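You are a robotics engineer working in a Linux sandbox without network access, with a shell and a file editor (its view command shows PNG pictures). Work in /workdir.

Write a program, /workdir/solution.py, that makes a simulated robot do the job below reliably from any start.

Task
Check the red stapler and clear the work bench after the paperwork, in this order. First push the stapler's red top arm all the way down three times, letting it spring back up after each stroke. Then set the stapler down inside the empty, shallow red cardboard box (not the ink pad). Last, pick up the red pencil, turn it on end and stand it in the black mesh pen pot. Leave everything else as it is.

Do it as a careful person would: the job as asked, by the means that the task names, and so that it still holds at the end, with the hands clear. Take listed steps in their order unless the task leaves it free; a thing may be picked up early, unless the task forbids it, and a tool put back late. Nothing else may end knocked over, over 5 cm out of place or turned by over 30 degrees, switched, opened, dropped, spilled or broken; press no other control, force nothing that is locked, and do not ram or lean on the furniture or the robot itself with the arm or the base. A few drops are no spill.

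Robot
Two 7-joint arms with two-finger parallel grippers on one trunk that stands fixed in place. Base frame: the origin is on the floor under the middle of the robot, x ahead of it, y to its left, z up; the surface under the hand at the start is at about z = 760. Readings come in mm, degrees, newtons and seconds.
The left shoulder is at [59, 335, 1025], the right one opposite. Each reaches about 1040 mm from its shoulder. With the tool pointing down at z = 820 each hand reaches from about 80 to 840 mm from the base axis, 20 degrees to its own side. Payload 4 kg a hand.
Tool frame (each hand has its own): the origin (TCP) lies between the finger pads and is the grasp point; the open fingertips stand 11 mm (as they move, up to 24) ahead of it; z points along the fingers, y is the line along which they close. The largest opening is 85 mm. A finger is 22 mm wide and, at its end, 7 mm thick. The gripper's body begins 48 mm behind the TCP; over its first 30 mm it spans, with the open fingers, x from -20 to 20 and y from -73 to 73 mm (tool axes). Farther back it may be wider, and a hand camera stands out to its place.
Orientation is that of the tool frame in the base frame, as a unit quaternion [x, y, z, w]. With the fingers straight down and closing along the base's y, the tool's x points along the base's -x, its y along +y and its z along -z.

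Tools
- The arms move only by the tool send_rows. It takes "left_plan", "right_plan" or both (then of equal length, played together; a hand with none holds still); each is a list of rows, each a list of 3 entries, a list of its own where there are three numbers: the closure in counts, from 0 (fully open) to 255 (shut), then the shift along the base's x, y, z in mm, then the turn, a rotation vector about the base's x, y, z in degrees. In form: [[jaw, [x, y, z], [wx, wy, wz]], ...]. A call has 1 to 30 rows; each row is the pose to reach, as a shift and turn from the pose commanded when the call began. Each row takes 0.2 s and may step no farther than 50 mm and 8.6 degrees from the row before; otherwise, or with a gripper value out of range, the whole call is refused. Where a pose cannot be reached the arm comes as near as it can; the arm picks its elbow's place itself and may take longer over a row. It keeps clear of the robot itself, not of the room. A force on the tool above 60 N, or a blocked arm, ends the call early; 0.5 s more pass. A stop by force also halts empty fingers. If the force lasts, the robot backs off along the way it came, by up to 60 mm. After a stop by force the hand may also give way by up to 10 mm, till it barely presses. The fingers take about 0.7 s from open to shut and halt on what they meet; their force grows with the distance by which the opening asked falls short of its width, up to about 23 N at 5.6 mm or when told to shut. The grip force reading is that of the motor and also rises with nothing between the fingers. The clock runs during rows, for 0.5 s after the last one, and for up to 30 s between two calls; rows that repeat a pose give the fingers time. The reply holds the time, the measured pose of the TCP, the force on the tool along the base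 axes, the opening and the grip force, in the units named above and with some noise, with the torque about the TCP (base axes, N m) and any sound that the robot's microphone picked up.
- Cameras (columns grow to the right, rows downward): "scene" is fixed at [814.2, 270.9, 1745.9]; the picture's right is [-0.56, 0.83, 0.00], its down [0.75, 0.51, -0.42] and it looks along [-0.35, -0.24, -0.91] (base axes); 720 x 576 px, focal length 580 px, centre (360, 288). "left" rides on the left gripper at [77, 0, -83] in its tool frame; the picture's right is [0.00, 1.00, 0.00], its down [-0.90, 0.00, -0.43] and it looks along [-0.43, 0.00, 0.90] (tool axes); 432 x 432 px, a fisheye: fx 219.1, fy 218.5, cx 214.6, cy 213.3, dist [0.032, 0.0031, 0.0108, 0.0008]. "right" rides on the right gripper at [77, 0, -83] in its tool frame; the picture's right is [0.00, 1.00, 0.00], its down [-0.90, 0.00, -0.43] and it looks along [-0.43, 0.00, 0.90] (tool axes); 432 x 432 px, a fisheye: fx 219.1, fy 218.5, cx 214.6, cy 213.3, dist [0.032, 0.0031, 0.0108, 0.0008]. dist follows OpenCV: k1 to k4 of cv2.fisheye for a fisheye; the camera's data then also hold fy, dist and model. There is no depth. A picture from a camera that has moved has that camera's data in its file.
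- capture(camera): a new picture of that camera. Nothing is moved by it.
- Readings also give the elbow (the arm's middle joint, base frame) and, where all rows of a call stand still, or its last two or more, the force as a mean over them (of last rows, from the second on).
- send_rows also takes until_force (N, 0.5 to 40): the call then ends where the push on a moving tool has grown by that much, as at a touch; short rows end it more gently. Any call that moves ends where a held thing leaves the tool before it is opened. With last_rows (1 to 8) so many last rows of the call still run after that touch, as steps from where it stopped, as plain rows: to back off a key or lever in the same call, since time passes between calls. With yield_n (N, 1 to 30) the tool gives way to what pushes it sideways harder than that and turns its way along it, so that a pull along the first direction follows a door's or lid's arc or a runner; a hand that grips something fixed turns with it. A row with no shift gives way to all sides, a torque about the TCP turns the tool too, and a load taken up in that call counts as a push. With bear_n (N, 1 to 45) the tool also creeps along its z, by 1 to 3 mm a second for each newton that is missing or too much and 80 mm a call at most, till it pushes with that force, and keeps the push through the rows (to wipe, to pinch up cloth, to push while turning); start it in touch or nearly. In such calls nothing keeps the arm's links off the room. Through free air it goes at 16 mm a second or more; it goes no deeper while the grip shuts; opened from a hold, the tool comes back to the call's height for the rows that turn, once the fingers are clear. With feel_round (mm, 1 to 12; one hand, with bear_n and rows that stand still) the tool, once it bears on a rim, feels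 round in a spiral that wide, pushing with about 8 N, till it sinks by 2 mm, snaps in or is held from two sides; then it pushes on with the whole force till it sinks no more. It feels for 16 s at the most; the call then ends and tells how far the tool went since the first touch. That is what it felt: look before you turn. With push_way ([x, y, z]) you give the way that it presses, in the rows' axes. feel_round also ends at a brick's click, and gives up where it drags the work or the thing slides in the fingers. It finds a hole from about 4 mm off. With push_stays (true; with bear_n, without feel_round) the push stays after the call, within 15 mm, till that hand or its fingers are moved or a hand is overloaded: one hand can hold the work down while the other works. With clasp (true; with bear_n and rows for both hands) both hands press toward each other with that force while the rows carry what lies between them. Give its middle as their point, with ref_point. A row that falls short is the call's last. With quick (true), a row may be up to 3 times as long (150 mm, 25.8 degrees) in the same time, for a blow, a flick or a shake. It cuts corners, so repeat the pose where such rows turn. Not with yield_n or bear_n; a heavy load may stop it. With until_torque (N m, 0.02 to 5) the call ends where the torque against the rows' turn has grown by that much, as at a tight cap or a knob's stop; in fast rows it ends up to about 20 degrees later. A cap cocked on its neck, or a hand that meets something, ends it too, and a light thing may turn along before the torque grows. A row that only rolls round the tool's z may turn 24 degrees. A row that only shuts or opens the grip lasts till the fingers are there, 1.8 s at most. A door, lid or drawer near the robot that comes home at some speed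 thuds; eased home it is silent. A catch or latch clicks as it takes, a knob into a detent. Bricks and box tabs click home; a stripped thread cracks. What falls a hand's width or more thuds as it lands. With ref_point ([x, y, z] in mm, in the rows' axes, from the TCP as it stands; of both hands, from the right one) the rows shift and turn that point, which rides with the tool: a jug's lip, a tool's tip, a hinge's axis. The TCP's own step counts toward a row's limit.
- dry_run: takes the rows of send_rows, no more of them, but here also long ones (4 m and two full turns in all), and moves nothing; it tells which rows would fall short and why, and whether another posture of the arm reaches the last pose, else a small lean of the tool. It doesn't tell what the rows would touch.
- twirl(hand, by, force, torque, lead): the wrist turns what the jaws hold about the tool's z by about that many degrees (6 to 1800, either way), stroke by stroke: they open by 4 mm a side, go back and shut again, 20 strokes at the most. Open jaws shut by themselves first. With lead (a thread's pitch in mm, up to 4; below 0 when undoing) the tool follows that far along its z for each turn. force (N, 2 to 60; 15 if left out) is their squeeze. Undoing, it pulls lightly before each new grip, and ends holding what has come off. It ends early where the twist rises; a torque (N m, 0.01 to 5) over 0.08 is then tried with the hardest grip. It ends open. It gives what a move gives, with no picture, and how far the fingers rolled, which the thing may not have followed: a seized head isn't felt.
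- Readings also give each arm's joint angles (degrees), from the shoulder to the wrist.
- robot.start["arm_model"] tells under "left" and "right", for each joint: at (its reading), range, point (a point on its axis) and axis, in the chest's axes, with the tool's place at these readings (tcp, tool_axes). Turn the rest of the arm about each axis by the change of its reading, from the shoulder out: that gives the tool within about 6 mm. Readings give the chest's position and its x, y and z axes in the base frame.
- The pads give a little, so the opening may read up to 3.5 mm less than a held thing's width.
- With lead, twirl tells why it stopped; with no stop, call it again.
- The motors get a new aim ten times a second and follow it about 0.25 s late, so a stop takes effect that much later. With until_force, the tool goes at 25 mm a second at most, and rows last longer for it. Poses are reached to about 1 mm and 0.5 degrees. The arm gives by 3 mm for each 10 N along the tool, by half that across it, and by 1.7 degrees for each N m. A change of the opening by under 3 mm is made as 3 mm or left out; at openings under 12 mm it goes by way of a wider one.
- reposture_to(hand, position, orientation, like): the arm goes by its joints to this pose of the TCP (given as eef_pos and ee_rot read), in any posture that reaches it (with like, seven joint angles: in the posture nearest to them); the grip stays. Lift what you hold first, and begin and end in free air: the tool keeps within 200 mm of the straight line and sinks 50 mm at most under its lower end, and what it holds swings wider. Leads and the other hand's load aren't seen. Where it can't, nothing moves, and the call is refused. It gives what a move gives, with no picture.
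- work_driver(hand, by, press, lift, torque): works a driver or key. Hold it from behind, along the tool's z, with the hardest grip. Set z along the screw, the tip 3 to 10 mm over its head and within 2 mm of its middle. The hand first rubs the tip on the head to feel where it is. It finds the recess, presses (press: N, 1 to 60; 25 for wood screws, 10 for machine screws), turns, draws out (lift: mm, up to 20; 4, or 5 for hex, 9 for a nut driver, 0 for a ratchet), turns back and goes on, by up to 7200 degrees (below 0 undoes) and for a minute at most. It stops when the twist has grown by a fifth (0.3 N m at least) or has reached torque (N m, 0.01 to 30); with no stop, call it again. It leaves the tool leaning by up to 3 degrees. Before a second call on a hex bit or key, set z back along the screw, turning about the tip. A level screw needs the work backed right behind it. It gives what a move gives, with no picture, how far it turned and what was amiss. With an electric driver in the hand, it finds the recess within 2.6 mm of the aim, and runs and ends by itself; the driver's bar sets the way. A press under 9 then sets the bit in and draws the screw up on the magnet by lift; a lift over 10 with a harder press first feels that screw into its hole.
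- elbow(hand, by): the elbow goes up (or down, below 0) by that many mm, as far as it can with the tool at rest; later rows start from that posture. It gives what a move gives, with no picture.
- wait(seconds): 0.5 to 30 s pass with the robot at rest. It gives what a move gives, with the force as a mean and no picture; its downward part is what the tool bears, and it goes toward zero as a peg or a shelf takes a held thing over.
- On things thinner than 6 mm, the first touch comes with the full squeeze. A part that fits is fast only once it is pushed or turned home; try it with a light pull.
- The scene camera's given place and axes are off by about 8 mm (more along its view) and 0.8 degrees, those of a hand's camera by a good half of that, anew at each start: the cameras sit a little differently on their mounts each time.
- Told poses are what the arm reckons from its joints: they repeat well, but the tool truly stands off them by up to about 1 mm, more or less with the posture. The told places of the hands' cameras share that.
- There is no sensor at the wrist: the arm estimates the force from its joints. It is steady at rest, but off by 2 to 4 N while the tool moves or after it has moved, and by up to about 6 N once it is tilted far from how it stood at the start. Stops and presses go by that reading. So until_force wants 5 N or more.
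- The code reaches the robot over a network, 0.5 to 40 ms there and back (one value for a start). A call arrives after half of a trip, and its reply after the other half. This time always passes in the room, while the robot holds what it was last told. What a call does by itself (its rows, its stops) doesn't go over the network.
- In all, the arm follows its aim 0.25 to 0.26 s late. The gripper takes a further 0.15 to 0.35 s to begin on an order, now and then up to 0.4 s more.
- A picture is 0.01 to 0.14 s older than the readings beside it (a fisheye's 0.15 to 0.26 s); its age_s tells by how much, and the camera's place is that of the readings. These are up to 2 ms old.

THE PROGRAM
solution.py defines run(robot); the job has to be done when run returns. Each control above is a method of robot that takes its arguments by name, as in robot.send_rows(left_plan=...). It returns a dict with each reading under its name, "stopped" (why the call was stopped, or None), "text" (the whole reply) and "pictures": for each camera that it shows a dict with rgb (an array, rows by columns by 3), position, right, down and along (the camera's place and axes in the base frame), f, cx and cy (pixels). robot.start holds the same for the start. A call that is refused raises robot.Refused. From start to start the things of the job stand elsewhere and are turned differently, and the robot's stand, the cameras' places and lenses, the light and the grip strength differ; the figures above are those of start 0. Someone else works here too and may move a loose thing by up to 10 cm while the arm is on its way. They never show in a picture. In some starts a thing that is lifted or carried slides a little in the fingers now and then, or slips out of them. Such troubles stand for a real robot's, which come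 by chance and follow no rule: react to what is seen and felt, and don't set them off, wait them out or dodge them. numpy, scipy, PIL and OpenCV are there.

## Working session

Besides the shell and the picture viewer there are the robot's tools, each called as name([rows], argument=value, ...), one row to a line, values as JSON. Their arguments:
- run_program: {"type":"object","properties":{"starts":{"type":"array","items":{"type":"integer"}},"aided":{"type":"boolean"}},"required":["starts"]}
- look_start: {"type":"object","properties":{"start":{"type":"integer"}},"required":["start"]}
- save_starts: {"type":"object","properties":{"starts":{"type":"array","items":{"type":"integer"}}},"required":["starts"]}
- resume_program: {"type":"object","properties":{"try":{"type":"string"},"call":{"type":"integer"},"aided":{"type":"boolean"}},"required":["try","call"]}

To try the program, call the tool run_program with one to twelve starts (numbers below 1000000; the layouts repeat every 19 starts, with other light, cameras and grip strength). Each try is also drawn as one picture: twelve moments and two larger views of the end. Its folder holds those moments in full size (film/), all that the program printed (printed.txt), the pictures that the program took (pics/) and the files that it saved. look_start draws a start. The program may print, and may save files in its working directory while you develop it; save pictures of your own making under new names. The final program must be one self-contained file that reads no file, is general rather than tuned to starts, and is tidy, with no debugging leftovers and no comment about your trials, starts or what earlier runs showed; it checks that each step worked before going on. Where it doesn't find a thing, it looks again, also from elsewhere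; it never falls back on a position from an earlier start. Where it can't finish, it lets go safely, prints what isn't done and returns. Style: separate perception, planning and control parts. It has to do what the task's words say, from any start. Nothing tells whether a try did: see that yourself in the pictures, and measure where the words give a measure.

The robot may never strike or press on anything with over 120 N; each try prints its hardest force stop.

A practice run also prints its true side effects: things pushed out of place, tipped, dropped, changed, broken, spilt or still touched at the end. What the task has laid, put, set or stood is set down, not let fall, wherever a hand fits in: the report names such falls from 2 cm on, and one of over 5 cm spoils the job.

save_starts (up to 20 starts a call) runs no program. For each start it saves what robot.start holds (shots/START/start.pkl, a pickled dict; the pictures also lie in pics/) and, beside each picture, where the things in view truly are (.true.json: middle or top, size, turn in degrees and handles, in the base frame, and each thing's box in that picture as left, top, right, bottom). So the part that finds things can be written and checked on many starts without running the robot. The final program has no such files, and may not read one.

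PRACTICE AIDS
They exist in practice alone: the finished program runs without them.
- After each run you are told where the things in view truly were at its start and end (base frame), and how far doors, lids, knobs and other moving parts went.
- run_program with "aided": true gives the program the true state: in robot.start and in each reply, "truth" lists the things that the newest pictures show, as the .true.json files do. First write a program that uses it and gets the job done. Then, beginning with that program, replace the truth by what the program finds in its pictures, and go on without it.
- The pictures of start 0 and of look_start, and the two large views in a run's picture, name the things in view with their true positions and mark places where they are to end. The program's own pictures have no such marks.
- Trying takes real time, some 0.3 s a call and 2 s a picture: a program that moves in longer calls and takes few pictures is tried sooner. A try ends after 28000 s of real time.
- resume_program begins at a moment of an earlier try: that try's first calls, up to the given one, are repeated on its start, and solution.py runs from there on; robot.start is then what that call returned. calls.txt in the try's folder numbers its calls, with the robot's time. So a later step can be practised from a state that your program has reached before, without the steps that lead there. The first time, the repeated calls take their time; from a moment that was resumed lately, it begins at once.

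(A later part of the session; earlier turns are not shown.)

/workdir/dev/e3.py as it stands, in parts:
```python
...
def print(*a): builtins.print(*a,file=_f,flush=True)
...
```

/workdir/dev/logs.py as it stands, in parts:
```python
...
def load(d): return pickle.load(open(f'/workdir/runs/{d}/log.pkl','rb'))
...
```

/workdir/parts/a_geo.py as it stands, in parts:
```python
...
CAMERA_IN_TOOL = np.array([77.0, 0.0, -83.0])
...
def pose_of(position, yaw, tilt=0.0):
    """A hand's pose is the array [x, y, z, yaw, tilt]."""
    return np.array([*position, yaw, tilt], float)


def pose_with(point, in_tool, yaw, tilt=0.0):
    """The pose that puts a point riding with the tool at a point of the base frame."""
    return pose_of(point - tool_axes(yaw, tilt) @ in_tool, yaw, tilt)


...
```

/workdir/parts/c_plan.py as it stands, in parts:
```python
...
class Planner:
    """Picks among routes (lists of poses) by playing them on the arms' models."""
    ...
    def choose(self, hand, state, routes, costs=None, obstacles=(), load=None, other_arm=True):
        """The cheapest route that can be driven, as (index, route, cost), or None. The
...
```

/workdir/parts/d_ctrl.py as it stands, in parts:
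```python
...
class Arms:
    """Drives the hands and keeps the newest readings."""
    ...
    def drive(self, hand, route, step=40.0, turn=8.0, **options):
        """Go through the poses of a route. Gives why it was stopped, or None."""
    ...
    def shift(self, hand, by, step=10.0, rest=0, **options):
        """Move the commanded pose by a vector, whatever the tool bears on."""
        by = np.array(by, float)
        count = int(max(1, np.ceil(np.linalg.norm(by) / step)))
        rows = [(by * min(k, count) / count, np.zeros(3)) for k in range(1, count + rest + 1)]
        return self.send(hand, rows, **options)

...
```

```bash
cd /workdir && cat parts/c_plan.py parts/d_ctrl.py dev/e3.py dev/P.py dev/tcal.py dev/logs.py dev/tab.py dev/mont.py
```

```text
# Outline of a hand in its tool frame, without the fingers.
HAND_OUTLINE = np.vstack([
    lattice((-20, 20), (-73, -36, 0, 36, 73), (-48, -78)),     # palm and knuckles
    lattice((-38, 38), (-38, 0, 38), (-85, -130)),             # body
    lattice((-66,), (-18, 18), (-85, -135)),                   # block opposite the camera
    lattice((60, 95), (-20, 20), (-80, -110)),                 # camera
    lattice((92,), (-50, 0, 50), (-145, -180)),                # housing above the camera
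    lattice((-48, 48), (-48, 48), (-200, -260, -330)),         # wrist
])


@dataclass
class Obstacle:
    """An upright block on the bench with rounded plan corners."""
    centre: np.ndarray
    yaw: float
    half_length: float
    half_width: float
    rounding: float
    top: float

    def distance(self, points):
        offset = points[..., :2] - self.centre[:2]
        along = np.abs(offset @ heading(self.yaw)[:2]) - self.half_length
        across = np.abs(offset @ heading(self.yaw + 90)[:2]) - self.half_width
        beside = np.hypot(np.maximum(along, 0), np.maximum(across, 0)) - self.rounding
        return np.maximum(beside, points[..., 2] - self.top)


class Kinematics:
    """One arm's chain, worked out for many postures at once."""

    def __init__(self, start, hand):
        model = start["arm_model"][hand]
        chest, origin = np.array(start["chest axes"]), np.array(start["chest position"])
        self.zero = np.radians(model["at"])
        self.limits = np.radians(model["range"])
        self.points = np.array(model["point"]) @ chest + origin
        self.axes = np.array(model["axis"]) @ chest
        self.axes /= np.linalg.norm(self.axes, axis=1, keepdims=True)
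        self.tcp = np.array(model["tcp"]) @ chest + origin
        self.tool = (np.array(model["tool_axes"]) @ chest).T
        self.shoulder = self.points[1]

    def forward(self, joints):
        """TCP, tool axes, and each joint's point and axis."""
        turn = np.tile(np.eye(3), (len(joints), 1, 1))
        shift = np.zeros((len(joints), 3))
        points, axes = [], []
        for i, (point, axis) in enumerate(zip(self.points, self.axes)):
            points.append(turn @ point + shift)
            axes.append(turn @ axis)
            angle = (joints[:, i] - self.zero[i])[:, None, None]
            cross = np.cross(np.eye(3), axis)
            turn = turn @ (np.eye(3) + np.sin(angle) * cross + (1 - np.cos(angle)) * cross @ cross)
            shift = points[-1] - turn @ point
        return turn @ self.tcp + shift, turn @ self.tool, np.stack(points, 1), np.stack(axes, 1)

    def follow(self, joints, position, rotation):
        """Least joint motion to a nearby pose, as the arm itself moves. Also gives what is
        left of the way and the joints' points."""
        for _ in range(3):
            tcp, tool, points, axes = self.forward(joints)
            swing = np.cross(tool, rotation, axis=1).sum(axis=2) / 2
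            error = np.hstack([(position - tcp) / 300, swing])
            columns = np.concatenate([np.cross(axes, tcp[:, None] - points) / 300, axes], axis=2)
            normal = columns.transpose(0, 2, 1) @ columns + 1e-3 * np.eye(6)
            joints = joints + (columns @ np.linalg.solve(normal, error[..., None]))[..., 0]
        return joints, 300 * np.linalg.norm(error, axis=1), points

    def skeleton(self, joints):
        """Points along the arm from the elbow to the TCP."""
        tcp, _, points, _ = self.forward(joints)
        elbow, wrist = points[:, 3], points[:, 5]
        return np.stack([a + (b - a) * t for a, b in ((elbow, wrist), (wrist, tcp))
                         for t in (0.0, 0.25, 0.5, 0.75, 1.0)], axis=1)


class Planner:
    """Picks among routes (lists of poses) by playing them on the arms' models."""

    JOINT_MARGIN = 6.0
    LEAST_ELBOW_BEND = 20.0
    ARM_SPACING = 165.0
    CLEARANCE = 8.0
    CLUTTER_HEIGHT = 30.0
    SIDE_LIMIT = 580.0

    def __init__(self, start):
        self.chains = {hand: Kinematics(start, hand) for hand in HANDS}

    def choose(self, hand, state, routes, costs=None, obstacles=(), load=None, other_arm=True):
        """The cheapest route that can be driven, as (index, route, cost), or None. The
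        route's yaws are unwrapped the way round that the wrist has to go."""
        routes = np.array(routes, float)
        start = state.pose(hand)
        costs = np.zeros(len(routes)) if costs is None else np.array(costs, float)
        origin = np.arange(len(routes))
        routes = np.concatenate([np.tile(start, (len(routes), 1, 1)), routes], axis=1)
        for leg in range(1, routes.shape[1]):
            turn = wrap(routes[:, leg, 3] - routes[:, leg - 1, 3])
            routes[:, leg, 3] = routes[:, leg - 1, 3] + turn
            wide = np.abs(turn) > 15
            other_way = routes[wide]
            other_way[:, leg, 3] -= 360 * np.sign(turn[wide])
            keep = np.abs(other_way[:, leg, 3] - start[3]) < 350
            routes = np.concatenate([routes, other_way[keep]])
            origin = np.concatenate([origin, origin[wide][keep]])
        neighbour = None
        if other_arm:
            other = other_hand(hand)
            neighbour = self.chains[other].skeleton(state.joints(other)[None])[0]
        total = costs[origin] + self.play(hand, state.joints(hand), routes, obstacles, load, neighbour)
        best = int(np.argmin(total))
        if not np.isfinite(total[best]):
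            return None
        return int(origin[best]), routes[best, 1:], float(total[best])

    def play(self, hand, joints, routes, obstacles, load, neighbour):
        """Cost of each route: infinite where it cannot be driven, low where it is easy."""
        chain = self.chains[hand]
        joints = np.tile(joints, (len(routes), 1))
        alive = np.arange(len(routes))
        cost, strain = np.zeros(len(routes)), np.zeros(len(routes))
        allowed = None
        for leg in range(1, routes.shape[1]):
            way = routes[:, leg] - routes[:, leg - 1]
            steps = max(row_count(w, 40.0, 8.0) for w in way[alive])
            for step in range(0 if leg == 1 else 1, steps + 1):
                poses = routes[alive, leg - 1] + way[alive] * step / steps
                rotation = tool_axes(poses[:, 3], poses[:, 4])
                moved, error, points = chain.follow(joints[alive], poses[:, :3], rotation)
                travel = np.degrees(np.abs(moved - joints[alive])).max(axis=1)
                joints[alive] = moved
                room = self.room(chain, moved, poses, rotation, points, obstacles, load, neighbour)
                if allowed is None:
                    allowed = np.minimum(room[0] - 1.0, 0.0)    # a tight start may be left
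                cost[alive] += travel / 200
                tight = np.clip(1 - room / np.array([25.0, 25.0, 60.0, 15.0, 40.0]), 0, None)
                strain[alive] = np.maximum(strain[alive], (tight ** 2).sum(axis=1))
                alive = alive[(room >= allowed).all(axis=1) & (error < 3.0) & (travel < 30.0)]
                if not len(alive):
                    return np.full(len(routes), np.inf)
        total = np.full(len(routes), np.inf)
        total[alive] = cost[alive] + 3 * strain[alive]
        return total

    def room(self, chain, joints, poses, rotation, points, obstacles, load, neighbour):
        """What is left of the margins to joint ends, full stretch, the other arm, things on
        the bench, and the room's sides."""
        count = len(joints)
        to_end = np.minimum(joints - chain.limits[:, 0], chain.limits[:, 1] - joints)
        to_end = np.degrees(to_end).min(axis=1) - self.JOINT_MARGIN
        bend = np.degrees(joints[:, 3]) - self.LEAST_ELBOW_BEND
        spacing = np.full(count, np.inf)
        if neighbour is not None:
            gaps = chain.skeleton(joints)[:, :, None] - neighbour
            spacing = np.linalg.norm(gaps, axis=3).min(axis=(1, 2)) - self.ARM_SPACING
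        outline = HAND_OUTLINE if load is None else np.vstack([HAND_OUTLINE, load])
        outline = outline @ rotation.transpose(0, 2, 1) + poses[:, None, :3]
        clear = outline[:, :len(HAND_OUTLINE), 2].min(axis=1) - BENCH_Z - self.CLUTTER_HEIGHT
        for obstacle in obstacles:
            clear = np.minimum(clear, obstacle.distance(outline).min(axis=1))
        sides = self.SIDE_LIMIT - np.abs(points[:, 3:, 1]).max(axis=1)
        sides = np.minimum(sides, points[:, 3, 2] - BENCH_Z - 250)
        return np.stack([to_end, bend, spacing, clear - self.CLEARANCE, sides], axis=1)


def other_hand(hand):
    return HANDS[1 - HANDS.index(hand)]


def row_count(way, step, turn):
    return int(max(1, np.ceil(np.linalg.norm(way[:3]) / step), np.ceil(np.hypot(*way[3:]) / turn)))


class Stopped(Exception):
    """A move ended early."""


class Arms:
    """Drives the hands and keeps the newest readings."""

    ROWS_PER_CALL = 20

    def __init__(self, robot):
        self.robot = robot
        self.reply = robot.start
        self.jaw = {hand: 0 for hand in HANDS}

    def frame(self, hand):
        return (np.array(self.reply[hand + "_eef_pos"], float),
                Rotation.from_quat(self.reply[hand + "_ee_rot"]).as_matrix())

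    def pose(self, hand):
        position, axes = self.frame(hand)
        return pose_of(position, np.degrees(np.arctan2(axes[0, 1], -axes[1, 1])),
                       np.degrees(np.arctan2(axes[2, 0], -axes[2, 2])))

    def joints(self, hand):
        return np.radians(self.reply[hand + "_joint angles"])

    def opening(self, hand):
        return self.reply[hand + "_opening"]

    def push(self, hand):
        return self.reply[hand + "_wrist_force"][2]

    def send(self, hand, rows, **options):
        plan = [[self.jaw[hand], [float(v) for v in shift], [float(v) for v in turn]]
                for shift, turn in rows]
        self.reply = self.robot.send_rows(**{hand + "_plan": plan}, **options)
        return self.reply["stopped"]

    def drive(self, hand, route, step=40.0, turn=8.0, **options):
        """Go through the poses of a route. Gives why it was stopped, or None."""
        here = self.pose(hand)
        route = np.array(route, float)
        poses = []
        for goal in route:
            count = row_count(goal - here, step, turn)
            poses += [here + (goal - here) * k / count for k in range(1, count + 1)]
            here = goal
        calls = int(np.ceil(len(poses) / self.ROWS_PER_CALL))
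        for part in np.array_split(np.array(poses), calls):
            position, axes = self.frame(hand)
            turns = Rotation.from_matrix(tool_axes(part[:, 3], part[:, 4]) @ axes.T)
            stopped = self.send(hand, zip(part[:, :3] - position, turns.as_rotvec(degrees=True)), **options)
            if stopped:
                return stopped
        return None

    def shift(self, hand, by, step=10.0, rest=0, **options):
        """Move the commanded pose by a vector, whatever the tool bears on."""
        by = np.array(by, float)
        count = int(max(1, np.ceil(np.linalg.norm(by) / step)))
        rows = [(by * min(k, count) / count, np.zeros(3)) for k in range(1, count + rest + 1)]
        return self.send(hand, rows, **options)

    def set_jaws(self, hand, opening):
        self.jaw[hand] = int(np.clip(round(255 * (1 - opening / 85.0)), 0, 255))
        self.shift(hand, (0, 0, 0), rest=1)
import pickle,builtins
np.set_printoptions(suppress=True)
_f=open('notes.txt','w')
def print(*a): builtins.print(*a,file=_f,flush=True)
def find(truth,name,key='centre'):
    for t in truth:
        if t['name']==name and key in t: return t
class J:
    def __init__(s,robot):
        s.r=robot; s.a=Arms(robot); s.p=Planner(robot.start); s.log=[]; s.T={}; s.upd(robot.start['truth'])
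    def upd(s,T):
        for n,k in [('stapler','centre'),('red card box','centre'),('pencil','centre'),('pen pot','top')]:
            t=find(T,n,k)
            if t:
                o=s.T.get(n)
                if o and np.linalg.norm(np.array(o[k])-t[k])>2: print('   %.1f'%s.a.reply['time'],n,o[k],o['yaw'],'->',t[k],t['yaw'],t.get('tilt'))
                s.T[n]=t
    def cap(s,c,tag):
        r=s.r.capture(camera=c); s.log.append((tag,c,r,dict(s.a.reply,pictures=None))); s.upd(r['truth'])
    def go(s,h,routes,costs=None,tag='',**kw):
        c=s.p.choose(h,s.a,routes,costs)
        if c is None: print('NO ROUTE',h,tag); raise Stopped()
        st=s.a.drive(h,c[1],**kw)
        e=s.a.pose(h)-c[1][-1]; e[3]=wrap(e[3])
        if st or np.abs(e).max()>2.5: print('%.1f'%s.a.reply['time'],tag,h,'STOP',st,e.round(1),s.a.reply[h+'_joint angles'],s.a.opening(h))
        if 'heard' in s.a.reply: print(tag,'heard',s.a.reply['heard'])
        s.upd(s.a.reply['truth'])
        return c
    def park(s,h):
        sg=1 if h=='left' else -1; p=s.a.pose(h); p[2]=max(p[2],960)
        s.go(h,[[p,pose_of([400,sg*400,1060],sg*-90)]],tag='park')
    def calib(s,h):
        sg=1 if h=='left' else -1
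        for tag,P,y,t in [('c1',[700,sg*60,1040],-sg*100,10),('c2',[660,sg*100,1000],-sg*10,40),('c3',[700,sg*120,1020],sg*60,5)]:
            s.go(h,[[pose_with(np.array(P,float),CAMERA_IN_TOOL,y,t)]],tag=tag); s.cap(h,tag)
    def near(s,p): return min(HANDS,key=lambda h:np.linalg.norm(s.p.chains[h].shoulder[:2]-np.array(p)[:2]))
    def rel(s,h,n):
        t=s.T[n]; p,R=s.a.frame(h); print('   in hand',n,(R.T@(np.array(t['centre'])-p)).round(1),'tilt',t['tilt'],'yaw',round(wrap(t['yaw']-s.a.pose(h)[3]),1),'op',s.a.opening(h),'t',s.a.reply['time'])
    def stapler(s):
        for att in range(5):
            box=s.T['red card box']; t=s.T['stapler']; c=np.array(t['centre']); bc=np.array(box['centre'])
            if np.linalg.norm((c-bc)[:2])<20: return
            hb=s.near(bc); h=hb if np.linalg.norm(s.p.chains[hb].shoulder[:2]-c[:2])<680 else s.near(c)
            for k in range(3):
                t=s.T['stapler']; c=np.array(t['centre'])
                s.go(h,[[pose_of([c[0],c[1],z],t['yaw']+f,tl) for z in (940,880)] for f in(0,180) for tl in (0,15)],[0,3,0.5,3.5],tag='hover'); s.cap(h,'stapler_hover')
                if np.linalg.norm(np.array(s.T['stapler']['centre'])-c)<3: break
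            s.a.set_jaws(h,65); P=s.a.pose(h); P[2]=c[2]+9
            s.go(h,[[P]],tag='down'); s.a.set_jaws(h,0); s.cap(h,'stapler_grasp'); s.rel(h,'stapler')
            s.go(h,[[raised(P,45)]],tag='lift',step=15); s.cap(h,'stapler_lift'); s.rel(h,'stapler')
            if s.a.opening(h)>20:
                direct=np.linalg.norm(s.p.chains[h].shoulder[:2]-bc[:2])<690
                for k in range(3):
                    box=s.T['red card box']; bc=np.array(box['centre'])
                    if direct: goal=bc; ys=[box['yaw']+90,box['yaw']-90]
                    else:
                        pc=np.array(s.T['pencil']['centre']); pd=heading(s.T['pencil']['yaw']); ys=[0,180]
                        cand=[np.array([x,y,0]) for x in (560,590,620) for y in range(-60,61,20)]
                        goal=max(cand,key=lambda g:min(min(np.linalg.norm((g+[u,0,0]-pc-pd*v)[:2]) for u in(-60,0,60) for v in(-80,-40,0,40,80)),np.linalg.norm((g-bc)[:2])-100))
                    s.go(h,[[pose_of([goal[0],goal[1],P[2]+45],y,P[4])] for y in ys],tag='carry',step=20,turn=6); s.cap(h,'stapler_carried'); s.rel(h,'stapler')
                    if s.a.opening(h)<20 or np.linalg.norm(np.array(s.T['red card box']['centre'])-bc)<3: break
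                if s.a.opening(h)>20:
                    st=s.a.shift(h,[0,0,-55],until_force=6); print('   set down',s.a.pose(h).round(1),st and st[:60]); s.rel(h,'stapler')
            s.a.set_jaws(h,62); s.go(h,[[raised(s.a.pose(h),90)]],tag='up'); s.a.set_jaws(h,85); s.cap(h,'stapler_left'); s.park(h); s.cap('scene','after_stapler')
    def pencil(s):
        for att in range(3):
            h='right'; o='left'; pot=np.array(s.T['pen pot']['top'])
            b=bearing(pot-s.p.chains[o].shoulder)
            s.go(o,[[pose_with(pot+[0,0,310],CAMERA_IN_TOOL,b,40)]],tag='pot top'); s.cap(o,'pot_top'); s.park(o)
            for k in range(3):
                t=s.T['pencil']; c=np.array(t['centre']); R=[]
                for f in (0,180):
                    g=pose_with(c+heading(t['yaw']+f)*60,np.array([6,0,21.]),t['yaw']+f,-15); R.append([raised(g,150),raised(g,70)])
                ch=s.go(h,R,[abs(wrap(t['yaw']+f-30))/100 for f in (0,180)],tag='pencil hover'); s.cap(h,'pencil_hover')
                if np.linalg.norm(np.array(s.T['pencil']['centre'])-c)<3: break
            s.a.set_jaws(h,28); s.go(h,[[raised(ch[1][-1],-55)]]); st=s.a.shift(h,[0,0,-22],until_force=5); print('   table',s.a.pose(h).round(1),st and st[:50])
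            s.a.shift(h,[0,0,1.5]); s.a.set_jaws(h,0); s.cap(h,'pencil_grasp'); s.rel(h,'pencil')
            P=raised(s.a.pose(h),40); s.go(h,[[P]],tag='plift',step=15); s.cap(h,'pencil_lift'); s.rel(h,'pencil')
            tip=np.array([6,0,21.])+146*np.array([-np.cos(np.radians(15)),0,np.sin(np.radians(15))])
            if s.a.opening(h)>2:
                pot=np.array(s.T['pen pot']['top']); b=bearing(pot-s.p.chains[h].shoulder)
                R=[[raised(P,60),pose_with(pot+[-150,-100,100],tip,b+d,67),pose_with(pot+[-100,-60,145],tip,b+d,67),pose_with(pot+[8,-12,145],tip,b+d,67)] for d in(-15,0,15)]
                s.go(h,R,tag='pcarry',step=20,turn=6); s.cap('scene','pencil_over'); s.rel(h,'pencil'); print('   q',s.a.reply[h+'_joint angles'])
            if s.a.opening(h)>2:
                y=s.a.pose(h)[3]; R=[];C=[]
                for d in (-25,0,25):
                    cp=pot+heading(y+90+d)*270+[0,0,290]
                    R.append([pose_with(cp,CAMERA_IN_TOOL,y+90+d,-30)]); C.append(abs(d)/30)
                    R.append([pose_with(cp,CAMERA_IN_TOOL,y-90+d,80)]); C.append(abs(d)/30+1)
                try: ch=s.go(o,R,C,tag='observe'); print('   obs',ch[0],ch[2]); s.cap(o,'pencil_side')
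                except Stopped: pass
                s.cap(h,'pencil_own'); s.rel(h,'pencil')
                pot=np.array(s.T['pen pot']['top'])
                g=pose_with(pot+[19,-8,145],tip,y,67); s.go(h,[[g]]); 
                st=s.a.shift(h,[0,0,-155],until_force=5); print('   inserted',s.a.pose(h).round(1),g[2]-145,st and st[:90]); s.cap(o,'pencil_in'); s.rel(h,'pencil')
                s.a.set_jaws(h,40); s.a.shift(h,-s.a.frame(h)[1][:,2]*60); s.cap(o,'pencil_done'); print(s.T['pencil'])
                s.park(o); s.park(h); s.cap('scene','end'); return
            s.a.set_jaws(h,85); s.park(h); s.cap('scene','pencil_lost')
def run(robot):
    j=J(robot)
    try:
        j.park('left'); j.calib('right'); j.park('right'); j.calib('left'); j.park('left'); j.cap('scene','parked')
        j.stapler(); j.pencil()
    except Stopped: pass
    finally: pickle.dump(j.log,open('log.pkl','wb'))
import glob,pickle,sys
for f in sorted(glob.glob('/workdir/parts/[a-d]*.py')): exec(compile(open(f).read(),f,'exec'))
from logs import load,find
np.set_printoptions(precision=2,suppress=True,linewidth=200)
def mkview(e,corr=None):
    tag,c,r,L=e; v=View(r['pictures'][c],np.zeros(6) if corr is None else corr)
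    if c!='scene':
        v.hide_gripper(np.array(L[c+'_eef_pos']),Rotation.from_quat(L[c+'_ee_rot']).as_matrix(),L[c+'_opening'],3 if corr is not None else 14)
    return v
RUNS=['004_start0']+['005_start%d'%s for s in (1,2,3,4,7,9,10,13)]
from P import *
import time
C={}; ims=[]
for d in RUNS:
    L=load(d)
    for h in HANDS:
        es=[e for e in L if e[0] in('c1','c2','c3') and e[1]==h]
        t=time.time(); vs=[mkview(e) for e in es]; c,n=calibrate(vs); C[d,h]=c
        print(d,h,c,n,[len(matched_pixels(a,b)) for a,b in itertools.combinations(vs,2)],'%.1fs'%(time.time()-t))
        v=mkview(es[1],c); 
        # finger tip region re-rendered on the plane x_tool=11
        p=np.array(es[1][3][h+'_eef_pos']); R=Rotation.from_quat(es[1][3][h+'_ee_rot']).as_matrix()
        g=np.stack(np.meshgrid([11.],np.arange(30,-30,-.4),np.arange(-64,64,.4),indexing='ij'),-1)[0][...,[0,2,1]]
        im=cv2.remap(v.rgb,v.project(g@R.T+p).astype('f4'),None,1); im=(255*(im/255)**.6).astype('u1')
        for y in(-42.55,42.55): im[:,int((y+64)/.4)]=[0,255,0]
        im[int((30-11)/.4)]=[0,255,0]
        ims.append(im)
pickle.dump(C,open('dev/cal.pkl','wb'))
A=np.vstack([np.hstack(ims[i:i+6]) for i in range(0,18,6)])
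row=[]
L=load(RUNS[0])
for tag in ['stapler_hover','stapler_grasp','pencil_lift','pot_top']:
    e=[e for e in L if e[0]==tag][0]; v=mkview(e,C[RUNS[0],e[1]]); im=v.rgb.copy(); im[v.clear==0]+=[0,0,110]; row.append(np.clip(im,0,255).astype('u1'))
row=np.hstack(row); row=np.pad(row,((0,0),(0,A.shape[1]-row.shape[1]),(0,0)))
cv2.imwrite('dev/m.png',np.vstack([A,row])[...,::-1])
import pickle,glob,numpy as np
def load(d): return pickle.load(open(f'/workdir/runs/{d}/log.pkl','rb'))
def find(truth,name,key='centre'):
    for t in truth:
        if t['name']==name and key in t: return t
import json,pickle,sys,glob
import numpy as np
def truth(s):
    T={}
    for c in ['scene','left','right']:
        for t in json.load(open(f'shots/{s}/pics/000_{c}.true.json'))['things']:
            k=t['name']+('' if 'top' not in t else ' top')
            if k=='pen': k='pen%s'%t['centre']
            T.setdefault(k,t)
    return T
if __name__=='__main__':
  for s in map(int,sys.argv[1:]):
    T=truth(s); d=pickle.load(open(f'shots/{s}/start.pkl','rb'))
    print('==',s,d['left_eef_pos'],d['right_eef_pos'],d['chest position'],d['pictures']['scene']['position'],d['pictures']['scene']['f'])
    for k,t in T.items():
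        if any(w in k for w in ['stapler','pen','red ','ink']):
            print('   ',k,{a:b for a,b in t.items() if a not in('name','box','moves','now')})
    print('    others',[(k,t.get('centre')) for k,t in T.items() if not any(w in k for w in ['stapler','pen','red ','ink'])])
import sys,cv2,numpy as np
out=sys.argv[1]; sc=float(sys.argv[2]); nc=int(sys.argv[3]); fs=sys.argv[4:]
ims=[cv2.imread(f) for f in fs]
H=int(432*sc); ims=[cv2.resize(i,(int(i.shape[1]*H/i.shape[0]),H),interpolation=cv2.INTER_CUBIC) for i in ims]
for i,f in zip(ims,fs): cv2.putText(i,f.split('/')[-1],(5,16),0,0.55,(0,255,0),1)
Wd=max(i.shape[1] for i in ims); ims=[np.pad(i,((0,0),(0,Wd-i.shape[1]),(0,0))) for i in ims]
while len(ims)%nc: ims.append(ims[0]*0)
cv2.imwrite(out,np.vstack([np.hstack(ims[i:i+nc]) for i in range(0,len(ims),nc)]))
```

```bash
cd /workdir && ls runs/005_start1/pics && nproc && free -g && python -c "
import sys; sys.path.insert(0,'dev')
from P import *
L=load('005_start1')
for e in L: print(e[0],e[1],e[2]['pictures'][e[1]].get('age_s'),e[3]['time'])
print(L[0][2]['pictures']['right'].keys())
print({k:v for k,v in L[0][2]['pictures']['right'].items() if k!='rgb'})
print(L[0][3]['right_eef_pos'],L[0][3]['right_ee_rot'])
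print(L[0][2].keys())
"
```

```text
000_left.json
000_left.png
000_right.json
000_right.png
000_scene.json
000_scene.png
004_right.json
004_right.png
006_right.json
006_right.png
009_right.json
009_right.png
013_left.json
013_left.png
016_left.json
016_left.png
018_left.json
018_left.png
021_scene.json
021_scene.png
023_right.json
023_right.png
028_right.json
028_right.png
031_right.json
031_right.png
033_right.json
033_right.png
039_right.json
039_right.png
042_scene.json
042_scene.png
044_left.json
044_left.png
049_left.json
049_left.png
051_left.json
051_left.png
054_left.json
054_left.png
060_left.json
060_left.png
064_scene.json
064_scene.png
066_left.json
066_left.png
071_left.json
071_left.png
073_left.json
073_left.png
075_left.json
075_left.png
082_left.json
082_left.png
084_scene.json
084_scene.png
086_left.json
086_left.png
092_right.json
092_right.png
099_right.json
099_right.png
101_right.json
101_right.png
106_scene.json
106_scene.png
108_left.json
108_left.png
109_right.json
109_right.png
113_left.json
113_left.png
116_left.json
116_left.png
2
               total        used        free      shared  buff/cache   available
Mem:               3           0           3           0           0           3
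Swap:              0           0           0
c1 right 0.177 6.4
c2 right 0.182 9.4
c3 right 0.191 12.1
c1 left 0.169 20.4
c2 left 0.164 23.5
c3 left 0.163 26.2
parked scene 0.134 30.9
stapler_hover right 0.181 34.7
stapler_grasp right 0.185 40.2
stapler_lift right 0.168 41.3
stapler_carried right 0.175 45.3
stapler_left right 0.168 52.7
after_stapler scene 0.107 56.6
stapler_hover left 0.167 60.0
stapler_grasp left 0.188 64.2
stapler_lift left 0.171 65.5
stapler_carried left 0.179 69.7
stapler_left left 0.186 75.1
after_stapler scene 0.126 81.6
stapler_hover left 0.19 84.2
stapler_grasp left 0.168 88.5
stapler_lift left 0.174 89.6
stapler_carried left 0.177 91.0
stapler_left left 0.192 99.6
after_stapler scene 0.107 102.9
pot_top left 0.188 107.1
pencil_hover right 0.181 119.1
pencil_grasp right 0.174 126.3
pencil_lift right 0.18 127.5
pencil_over scene 0.123 139.8
pencil_side left 0.181 143.6
pencil_own right 0.171 143.6
pencil_in left 0.163 151.3
pencil_done left 0.194 155.3
dict_keys(['position', 'right', 'down', 'along', 'f', 'cx', 'cy', 'fy', 'dist', 'model', 'age_s', 'rgb'])
{'position': array([ 700.4,  -59. , 1038.5]), 'right': array([ 0.98,  0.18, -0.  ]), 'down': array([ 0.17, -0.95,  0.27]), 'along': array([ 0.04, -0.26, -0.96]), 'f': 219.1, 'cx': 214.6, 'cy': 213.3, 'fy': 218.5, 'dist': array([0.03, 0.  , 0.01, 0.  ]), 'model': 'fisheye', 'age_s': 0.177}
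[710.4, -120.2, 944.1] [0.64, 0.764, 0.055, -0.068]
dict_keys(['stopped', 'text', 'taken', 'truth', 'pictures'])
```

View /workdir/dev/m.png

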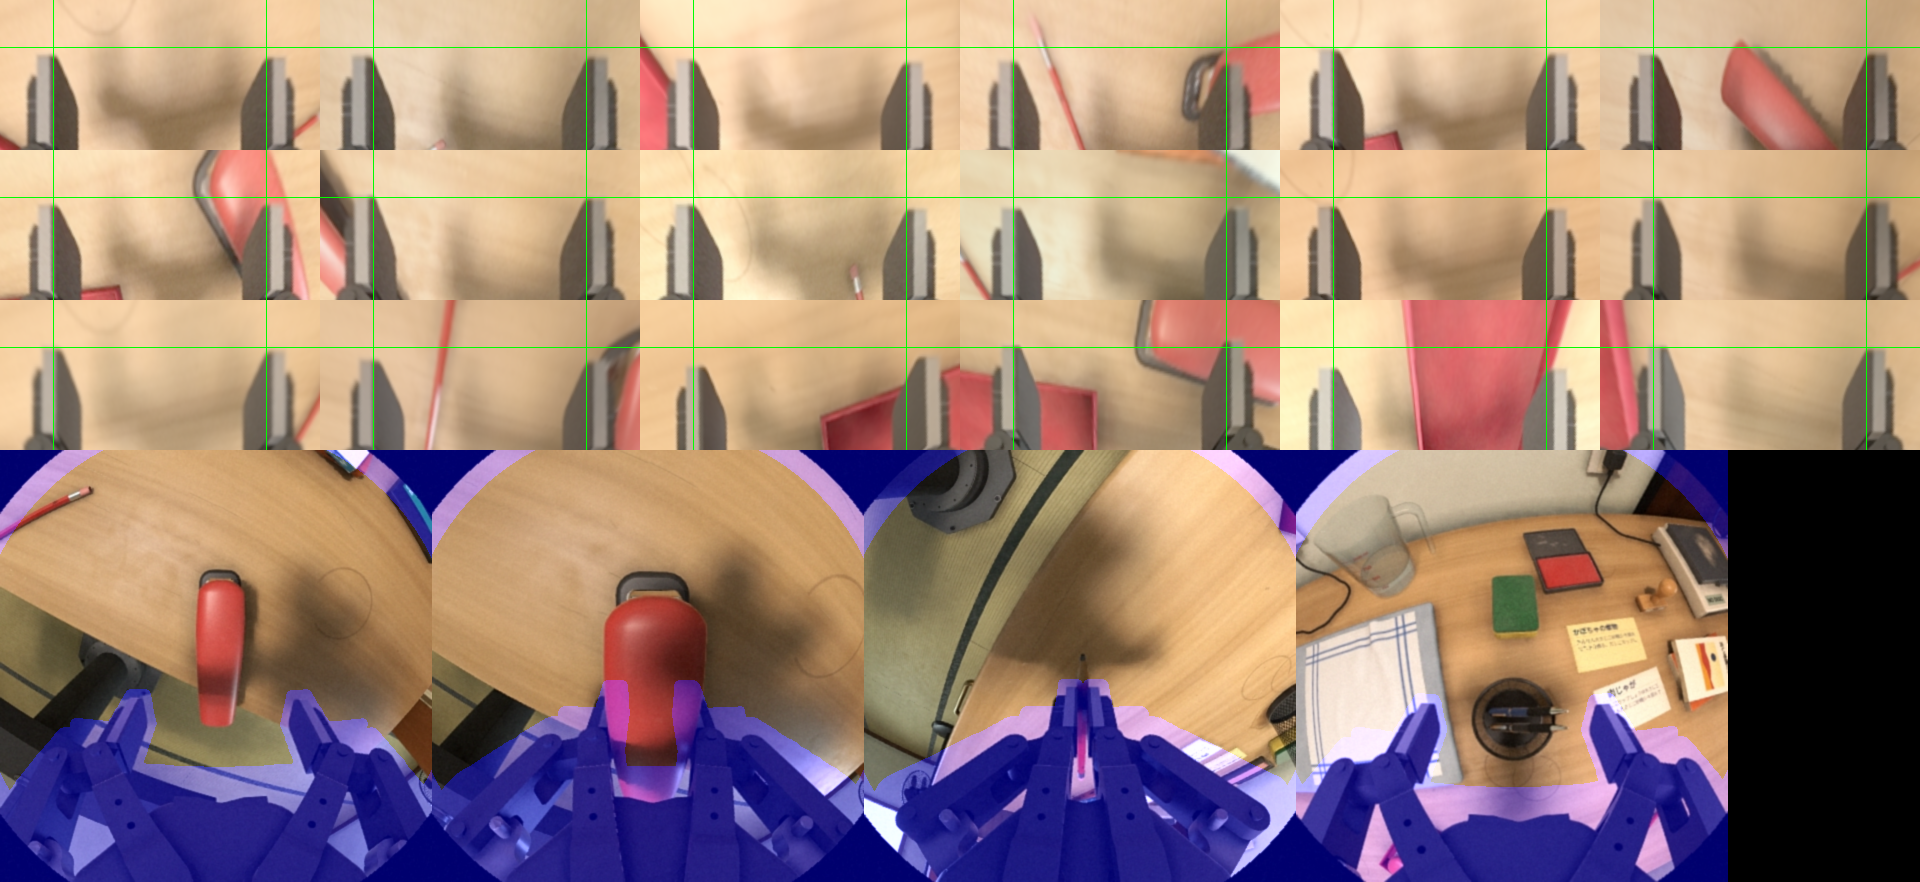

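```bash
cd /workdir && cat > dev/e4.py <<'EOF'
import pickle,builtins
def run(robot):
    a=Arms(robot); p=Planner(robot.start); log=[]
    def cap(c,tag):
        r=robot.capture(camera=c); log.append((tag,c,r,dict(a.reply,pictures=None)))
    def go(h,P):
        c=p.choose(h,a,[[P]])
        if c is None: print('no route'); return False
        a.drive(h,c[1]); return True
    def park(h):
        sg=1 if h=='left' else -1; go(h,pose_of([400,sg*400,1060],sg*-90))
    park('left')
    for h in ('right','left'):
        sg=1 if h=='left' else -1
        for tag,P,y,t in [('c0',[480,sg*120,980],-sg*170,0),('c1',[700,sg*60,1040],-sg*100,10),('c2',[660,sg*100,1000],-sg*10,40),('c3',[700,sg*120,1020],sg*60,5),('c4',[640,sg*60,960],sg*10,0)]:
            if go(h,pose_with(np.array(P,float),CAMERA_IN_TOOL,y,t)):
                if tag in('c1','c2'): cap(h,tag+'early')
                a.shift(h,(0,0,0),rest=0); cap(h,tag)
                if tag=='c2':
                    a.reply=robot.wait(seconds=2); cap(h,tag+'late')
        park(h)
    cap('scene','parked')
    pickle.dump(log,open('log.pkl','wb'))
EOF
cat parts/a_geo.py parts/c_plan.py parts/d_ctrl.py dev/e4.py > solution.py
python - <<'EOF'
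import pickle,numpy as np
from scipy.spatial.transform import Rotation
np.set_printoptions(precision=4,suppress=True,linewidth=200)
for s in range(0,19,3):
    d=pickle.load(open(f'shots/{s}/start.pkl','rb'))
    for h in('left','right'):
        p=d['pictures'][h]; R=Rotation.from_quat(d[h+'_ee_rot']).as_matrix()
        print(s,h,(R.T@(p['position']-d[h+'_eef_pos'])).round(1),R.T@p['along'],p['f'],p['fy'],p['cx'],p['cy'],p['dist'],p['along'])
EOF
```

```text
0 left [ 77.2  -1.  -81.7] [-0.429  -0.0001  0.9034] 219.1 218.5 214.6 213.3 [0.032  0.0031 0.0108 0.0008] [ 0.4308 -0.0019 -0.9025]
0 right [ 77.6   0.6 -82.2] [-0.429   0.0001  0.9033] 219.1 218.5 214.6 213.3 [0.032  0.0031 0.0108 0.0008] [ 0.429  -0.0017 -0.9033]
3 left [ 77.4  -0.8 -81.5] [-0.4314  0.0008  0.9021] 219.1 218.5 214.6 213.3 [0.032  0.0031 0.0108 0.0008] [ 0.4296  0.0008 -0.903 ]
3 right [ 77.4   1.  -81.8] [-0.4307  0.0006  0.9025] 219.1 218.5 214.6 213.3 [0.032  0.0031 0.0108 0.0008] [ 0.4307  0.0006 -0.9025]
6 left [ 77.2  -1.3 -81.7] [-0.431  -0.0004  0.9024] 219.1 218.5 214.6 213.3 [0.032  0.0031 0.0108 0.0008] [ 0.4328 -0.0004 -0.9015]
6 right [ 77.5   0.5 -81.8] [-0.4311 -0.0001  0.9023] 219.1 218.5 214.6 213.3 [0.032  0.0031 0.0108 0.0008] [ 0.4311  0.0017 -0.9023]
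9 left [ 77.2  -1.1 -81.7] [-0.4302 -0.0016  0.9027] 219.1 218.5 214.6 213.3 [0.032  0.0031 0.0108 0.0008] [ 0.4302 -0.0034 -0.9027]
9 right [ 77.4   0.7 -82. ] [-0.429  -0.0032  0.9034] 219.1 218.5 214.6 213.3 [0.032  0.0031 0.0108 0.0008] [ 0.4308 -0.0014 -0.9025]
12 left [ 77.4  -0.9 -81.3] [-0.4303  0.0015  0.9027] 219.1 218.5 214.6 213.3 [0.032  0.0031 0.0108 0.0008] [ 0.4303  0.0024 -0.9027]
12 right [ 77.6   0.7 -82.1] [-0.4299  0.0016  0.9029] 219.1 218.5 214.6 213.3 [0.032  0.0031 0.0108 0.0008] [ 0.4299  0.0007 -0.9029]
15 left [ 77.1  -1.  -81.5] [-0.431   0.001   0.9024] 219.1 218.5 214.6 213.3 [0.032  0.0031 0.0108 0.0008] [ 0.431   0.0001 -0.9024]
15 right [ 77.7   0.9 -82.2] [-0.4311  0.      0.9023] 219.1 218.5 214.6 213.3 [0.032  0.0031 0.0108 0.0008] [ 0.4311 -0.     -0.9023]
18 left [ 77.3  -1.2 -81.7] [-0.4306 -0.0008  0.9025] 219.1 218.5 214.6 213.3 [0.032  0.0031 0.0108 0.0008] [ 0.4306  0.0001 -0.9025]
18 right [ 76.8   0.8 -80.2] [-0.4315 -0.0007  0.9021] 219.1 218.5 214.6 213.3 [0.032  0.0031 0.0108 0.0008] [ 0.4315 -0.0024 -0.9021]
```

run_program(starts=[0,5,6,8,11,12], aided=true)

```text
start 0: the program crashed; ended at 0 s after 0 calls; force stops 0; side effects: none; picture: runs/006_start0/film.png
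truly, at the start (base frame, mm): stapler arm middle [536.0, -260.0, 801.0], turned to -0.0 degrees (shut 0.0, open 9.0); stapler middle [537.0, -259.0, 776.0], turned -152.0 degrees; red box top [606.0, 310.0, 764.0], turned -45.0 degrees; pencil middle [572.0, -4.0, 764.0], turned 126.0 degrees; pen pot top [820.0, 150.0, 764.0], turned -90.0 degrees; red card box middle [606.0, 310.0, 773.0], turned -45.0 degrees; pen middle [808.0, 146.0, 825.0], turned -100.0 degrees; new paperback middle [808.0, -208.0, 782.0], turned -97.0 degrees; pen middle [825.0, 142.0, 824.0], turned -104.0 degrees; paperback book middle [805.0, -210.0, 768.0], turned -84.0 degrees; pen pot middle [820.0, 150.0, 809.0], turned -90.0 degrees; recipe card middle [795.0, -40.0, 761.0], turned -86.0 degrees; right bench drawer middle [689.0, -215.0, 645.0], slid to 0.0 (shut 0.0, open 320.0); cassette middle [795.0, -380.0, 764.0], turned -100.0 degrees
truly, at the end (base frame, mm): stapler arm middle [536.0, -260.0, 801.0], turned to -0.0 degrees (shut 0.0, open 9.0); stapler middle [537.0, -259.0, 776.0], turned -152.0 degrees; red box top [606.0, 310.0, 764.0], turned -45.0 degrees; pencil middle [572.0, -4.0, 764.0], turned 126.0 degrees; pen pot top [820.0, 150.0, 764.0], turned -90.0 degrees; red card box middle [606.0, 310.0, 773.0], turned -45.0 degrees; pen middle [808.0, 146.0, 825.0], turned -100.0 degrees; new paperback middle [808.0, -208.0, 782.0], turned -97.0 degrees; pen middle [825.0, 142.0, 824.0], turned -104.0 degrees; paperback book middle [805.0, -210.0, 768.0], turned -84.0 degrees; pen pot middle [820.0, 150.0, 809.0], turned -90.0 degrees; recipe card middle [795.0, -40.0, 761.0], turned -86.0 degrees; right bench drawer middle [689.0, -215.0, 645.0], slid to 0.0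 (shut 0.0, open 320.0); cassette middle [795.0, -380.0, 764.0], turned -100.0 degrees
truly, parts that move: stapler arm turns from 0 (shut) to 9 (open) degrees: -0 at the start, -0 to -0 on the way, -0 at the end; right bench drawer slides from 0 (shut) to 320 (open) mm: 0 at the start, 0 to 0 on the way, 0 at the end
Traceback (most recent call last):
  File "solution.py", line 54, in <module>
    lattice((-20, 20), (-73, -36, 0, 36, 73), (-48, -78)),     # palm and knuckles
    ^^^^^^^
NameError: name 'lattice' is not defined

start 5: the program crashed; ended at 0 s after 0 calls; force stops 0; side effects: none; picture: runs/006_start5/film.png
truly, at the start (base frame, mm): stapler arm middle [707.0, 45.0, 801.0], turned to -0.0 degrees (shut 0.0, open 9.0); stapler middle [706.0, 45.0, 776.0], turned -1.0 degrees; red box top [626.0, 283.0, 764.0], turned 161.0 degrees; pencil middle [582.0, -67.0, 764.0], turned 116.0 degrees; pen pot top [870.0, 150.0, 764.0], turned -90.0 degrees; red card box middle [626.0, 283.0, 773.0], turned 161.0 degrees
truly, at the end (base frame, mm): stapler arm middle [707.0, 45.0, 801.0], turned to -0.0 degrees (shut 0.0, open 9.0); stapler middle [706.0, 45.0, 776.0], turned -1.0 degrees; red box top [626.0, 283.0, 764.0], turned 161.0 degrees; pencil middle [582.0, -67.0, 764.0], turned 116.0 degrees; pen pot top [870.0, 150.0, 764.0], turned -90.0 degrees; red card box middle [626.0, 283.0, 773.0], turned 161.0 degrees
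truly, parts that move: stapler arm turns from 0 (shut) to 9 (open) degrees: -0 at the start, -0 to -0 on the way, -0 at the end
Traceback (most recent call last):
  File "solution.py", line 54, in <module>
    lattice((-20, 20), (-73, -36, 0, 36, 73), (-48, -78)),     # palm and knuckles
    ^^^^^^^
NameError: name 'lattice' is not defined

start 6: the program crashed; ended at 0 s after 0 calls; force stops 0; side effects: none; picture: runs/006_start6/film.png
truly, at the start (base frame, mm): stapler arm middle [578.0, 78.0, 801.0], turned to -0.0 degrees (shut 0.0, open 9.0); stapler middle [579.0, 78.0, 776.0], turned -176.0 degrees; red box top [559.0, 329.0, 764.0], turned -94.0 degrees; pencil middle [600.0, -207.0, 764.0], turned -96.0 degrees; pen pot top [770.0, 200.0, 764.0], turned -90.0 degrees; red card box middle [559.0, 329.0, 773.0], turned -94.0 degrees; new paperback middle [758.0, -158.0, 782.0], turned -97.0 degrees; paperback book middle [755.0, -160.0, 768.0], turned -84.0 degrees; pen middle [758.0, 196.0, 825.0], turned -100.0 degrees; pen middle [775.0, 192.0, 824.0], turned -104.0 degrees; recipe card middle [745.0, 10.0, 761.0], turned -86.0 degrees; pen pot middle [770.0, 200.0, 809.0], turned -90.0 degrees; cassette middle [745.0, -330.0, 764.0], turned -100.0 degrees; right bench drawer middle [639.0, -165.0, 645.0], slid to 0.0 (shut 0.0, open 320.0); left bench drawer middle [639.0, 445.0, 645.0], slid to 0.0 (shut 0.0, open 320.0)
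truly, at the end (base frame, mm): stapler arm middle [578.0, 78.0, 801.0], turned to -0.0 degrees (shut 0.0, open 9.0); stapler middle [579.0, 78.0, 776.0], turned -176.0 degrees; red box top [559.0, 329.0, 764.0], turned -94.0 degrees; pencil middle [600.0, -207.0, 764.0], turned -96.0 degrees; pen pot top [770.0, 200.0, 764.0], turned -90.0 degrees; red card box middle [559.0, 329.0, 773.0], turned -94.0 degrees; new paperback middle [758.0, -158.0, 782.0], turned -97.0 degrees; paperback book middle [755.0, -160.0, 768.0], turned -84.0 degrees; pen middle [758.0, 196.0, 825.0], turned -100.0 degrees; pen middle [775.0, 192.0, 824.0], turned -104.0 degrees; recipe card middle [745.0, 10.0, 761.0], turned -86.0 degrees; pen pot middle [770.0, 200.0, 809.0], turned -90.0 degrees; cassette middle [745.0, -330.0, 764.0], turned -100.0 degrees; right bench drawer middle [639.0, -165.0, 645.0], slid to 0.0 (shut 0.0, open 320.0); left bench drawer middle [639.0, 445.0, 645.0], slid to 0.0 (shut 0.0, open 320.0)
truly, parts that move: stapler arm turns from 0 (shut) to 9 (open) degrees: -0 at the start, -0 to -0 on the way, -0 at the end; right bench drawer slides from 0 (shut) to 320 (open) mm: 0 at the start, 0 to 0 on the way, 0 at the end; left bench drawer slides from 0 (shut) to 320 (open) mm: 0 at the start, 0 to 0 on the way, 0 at the end
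Traceback (most recent call last):
  File "solution.py", line 54, in <module>
    lattice((-20, 20), (-73, -36, 0, 36, 73), (-48, -78)),     # palm and knuckles
    ^^^^^^^
NameError: name 'lattice' is not defined

start 8: the program crashed; ended at 0 s after 0 calls; force stops 0; side effects: none; picture: runs/006_start8/film.png
truly, at the start (base frame, mm): stapler arm middle [608.0, -129.0, 801.0], turned to -0.0 degrees (shut 0.0, open 9.0); stapler middle [607.0, -128.0, 776.0], turned -39.0 degrees; red box top [614.0, 234.0, 764.0], turned -15.0 degrees; pencil middle [711.0, -249.0, 764.0], turned 101.0 degrees; pen pot top [820.0, 150.0, 764.0], turned -90.0 degrees; red card box middle [614.0, 234.0, 773.0], turned -15.0 degrees; pen middle [808.0, 146.0, 825.0], turned -100.0 degrees; pen middle [825.0, 142.0, 824.0], turned -104.0 degrees; pen pot middle [820.0, 150.0, 809.0], turned -90.0 degrees; new paperback middle [808.0, -208.0, 782.0], turned -97.0 degrees; paperback book middle [805.0, -210.0, 768.0], turned -84.0 degrees; cassette middle [795.0, -380.0, 764.0], turned -100.0 degrees; right bench drawer middle [689.0, -215.0, 645.0], slid to 0.0 (shut 0.0, open 320.0)
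truly, at the end (base frame, mm): stapler arm middle [608.0, -129.0, 801.0], turned to -0.0 degrees (shut 0.0, open 9.0); stapler middle [607.0, -128.0, 776.0], turned -39.0 degrees; red box top [614.0, 234.0, 764.0], turned -15.0 degrees; pencil middle [711.0, -249.0, 764.0], turned 101.0 degrees; pen pot top [820.0, 150.0, 764.0], turned -90.0 degrees; red card box middle [614.0, 234.0, 773.0], turned -15.0 degrees; pen middle [808.0, 146.0, 825.0], turned -100.0 degrees; pen middle [825.0, 142.0, 824.0], turned -104.0 degrees; pen pot middle [820.0, 150.0, 809.0], turned -90.0 degrees; new paperback middle [808.0, -208.0, 782.0], turned -97.0 degrees; paperback book middle [805.0, -210.0, 768.0], turned -84.0 degrees; cassette middle [795.0, -380.0, 764.0], turned -100.0 degrees; right bench drawer middle [689.0, -215.0, 645.0], slid to 0.0 (shut 0.0, open 320.0)
truly, parts that move: stapler arm turns from 0 (shut) to 9 (open) degrees: -0 at the start, -0 to -0 on the way, -0 at the end; right bench drawer slides from 0 (shut) to 320 (open) mm: 0 at the start, 0 to 0 on the way, 0 at the end
Traceback (most recent call last):
  File "solution.py", line 54, in <module>
    lattice((-20, 20), (-73, -36, 0, 36, 73), (-48, -78)),     # palm and knuckles
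    ^^^^^^^
NameError: name 'lattice' is not defined

start 11: the program crashed; ended at 0 s after 0 calls; force stops 0; side effects: none; picture: runs/006_start11/film.png
truly, at the start (base frame, mm): stapler arm middle [614.0, -268.0, 801.0], turned to -0.0 degrees (shut 0.0, open 9.0); stapler middle [613.0, -268.0, 776.0], turned 25.0 degrees; red box top [596.0, 359.0, 764.0], turned 180.0 degrees; pencil middle [678.0, -27.0, 764.0], turned 92.0 degrees; pen pot top [870.0, 150.0, 764.0], turned -90.0 degrees; red card box middle [596.0, 359.0, 773.0], turned 180.0 degrees; new paperback middle [858.0, -208.0, 782.0], turned -97.0 degrees
truly, at the end (base frame, mm): stapler arm middle [614.0, -268.0, 801.0], turned to -0.0 degrees (shut 0.0, open 9.0); stapler middle [613.0, -268.0, 776.0], turned 25.0 degrees; red box top [596.0, 359.0, 764.0], turned 180.0 degrees; pencil middle [678.0, -27.0, 764.0], turned 92.0 degrees; pen pot top [870.0, 150.0, 764.0], turned -90.0 degrees; red card box middle [596.0, 359.0, 773.0], turned 180.0 degrees; new paperback middle [858.0, -208.0, 782.0], turned -97.0 degrees
truly, parts that move: stapler arm turns from 0 (shut) to 9 (open) degrees: -0 at the start, -0 to -0 on the way, -0 at the end
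Traceback (most recent call last):
  File "solution.py", line 54, in <module>
    lattice((-20, 20), (-73, -36, 0, 36, 73), (-48, -78)),     # palm and knuckles
    ^^^^^^^
NameError: name 'lattice' is not defined

start 12: the program crashed; ended at 0 s after 0 calls; force stops 0; side effects: none; picture: runs/006_start12/film.png
truly, at the start (base frame, mm): stapler arm middle [598.0, -335.0, 801.0], turned to -0.0 degrees (shut 0.0, open 9.0); stapler middle [598.0, -336.0, 776.0], turned 68.0 degrees; red box top [542.0, 79.0, 764.0], turned -7.0 degrees; pencil middle [588.0, -178.0, 764.0], turned -10.0 degrees; pen pot top [820.0, 100.0, 764.0], turned -90.0 degrees; red card box middle [542.0, 79.0, 773.0], turned -7.0 degrees; pen middle [808.0, 96.0, 825.0], turned -100.0 degrees; pen middle [825.0, 92.0, 824.0], turned -104.0 degrees; pen pot middle [820.0, 100.0, 809.0], turned -90.0 degrees
truly, at the end (base frame, mm): stapler arm middle [598.0, -335.0, 801.0], turned to -0.0 degrees (shut 0.0, open 9.0); stapler middle [598.0, -336.0, 776.0], turned 68.0 degrees; red box top [542.0, 79.0, 764.0], turned -7.0 degrees; pencil middle [588.0, -178.0, 764.0], turned -10.0 degrees; pen pot top [820.0, 100.0, 764.0], turned -90.0 degrees; red card box middle [542.0, 79.0, 773.0], turned -7.0 degrees; pen middle [808.0, 96.0, 825.0], turned -100.0 degrees; pen middle [825.0, 92.0, 824.0], turned -104.0 degrees; pen pot middle [820.0, 100.0, 809.0], turned -90.0 degrees
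truly, parts that move: stapler arm turns from 0 (shut) to 9 (open) degrees: -0 at the start, -0 to -0 on the way, -0 at the end
Traceback (most recent call last):
  File "solution.py", line 54, in <module>
    lattice((-20, 20), (-73, -36, 0, 36, 73), (-48, -78)),     # palm and knuckles
    ^^^^^^^
NameError: name 'lattice' is not defined
```

```bash
cd /workdir && cat > dev/build.sh <<'EOF'
#!/bin/bash
# usage: build.sh extra files...
cd /workdir; cat parts/[a-d]*.py "$@" > solution.py && python -c "import runpy; runpy.run_path('solution.py')['run']; print('ok')" && (python -m pyflakes solution.py 2>/dev/null; true)
EOF
chmod +x dev/build.sh; dev/build.sh dev/e4.py; python -m pyflakes --version; rm -rf runs/006*
```

```text
ok
python3.13: No module named pyflakes
```

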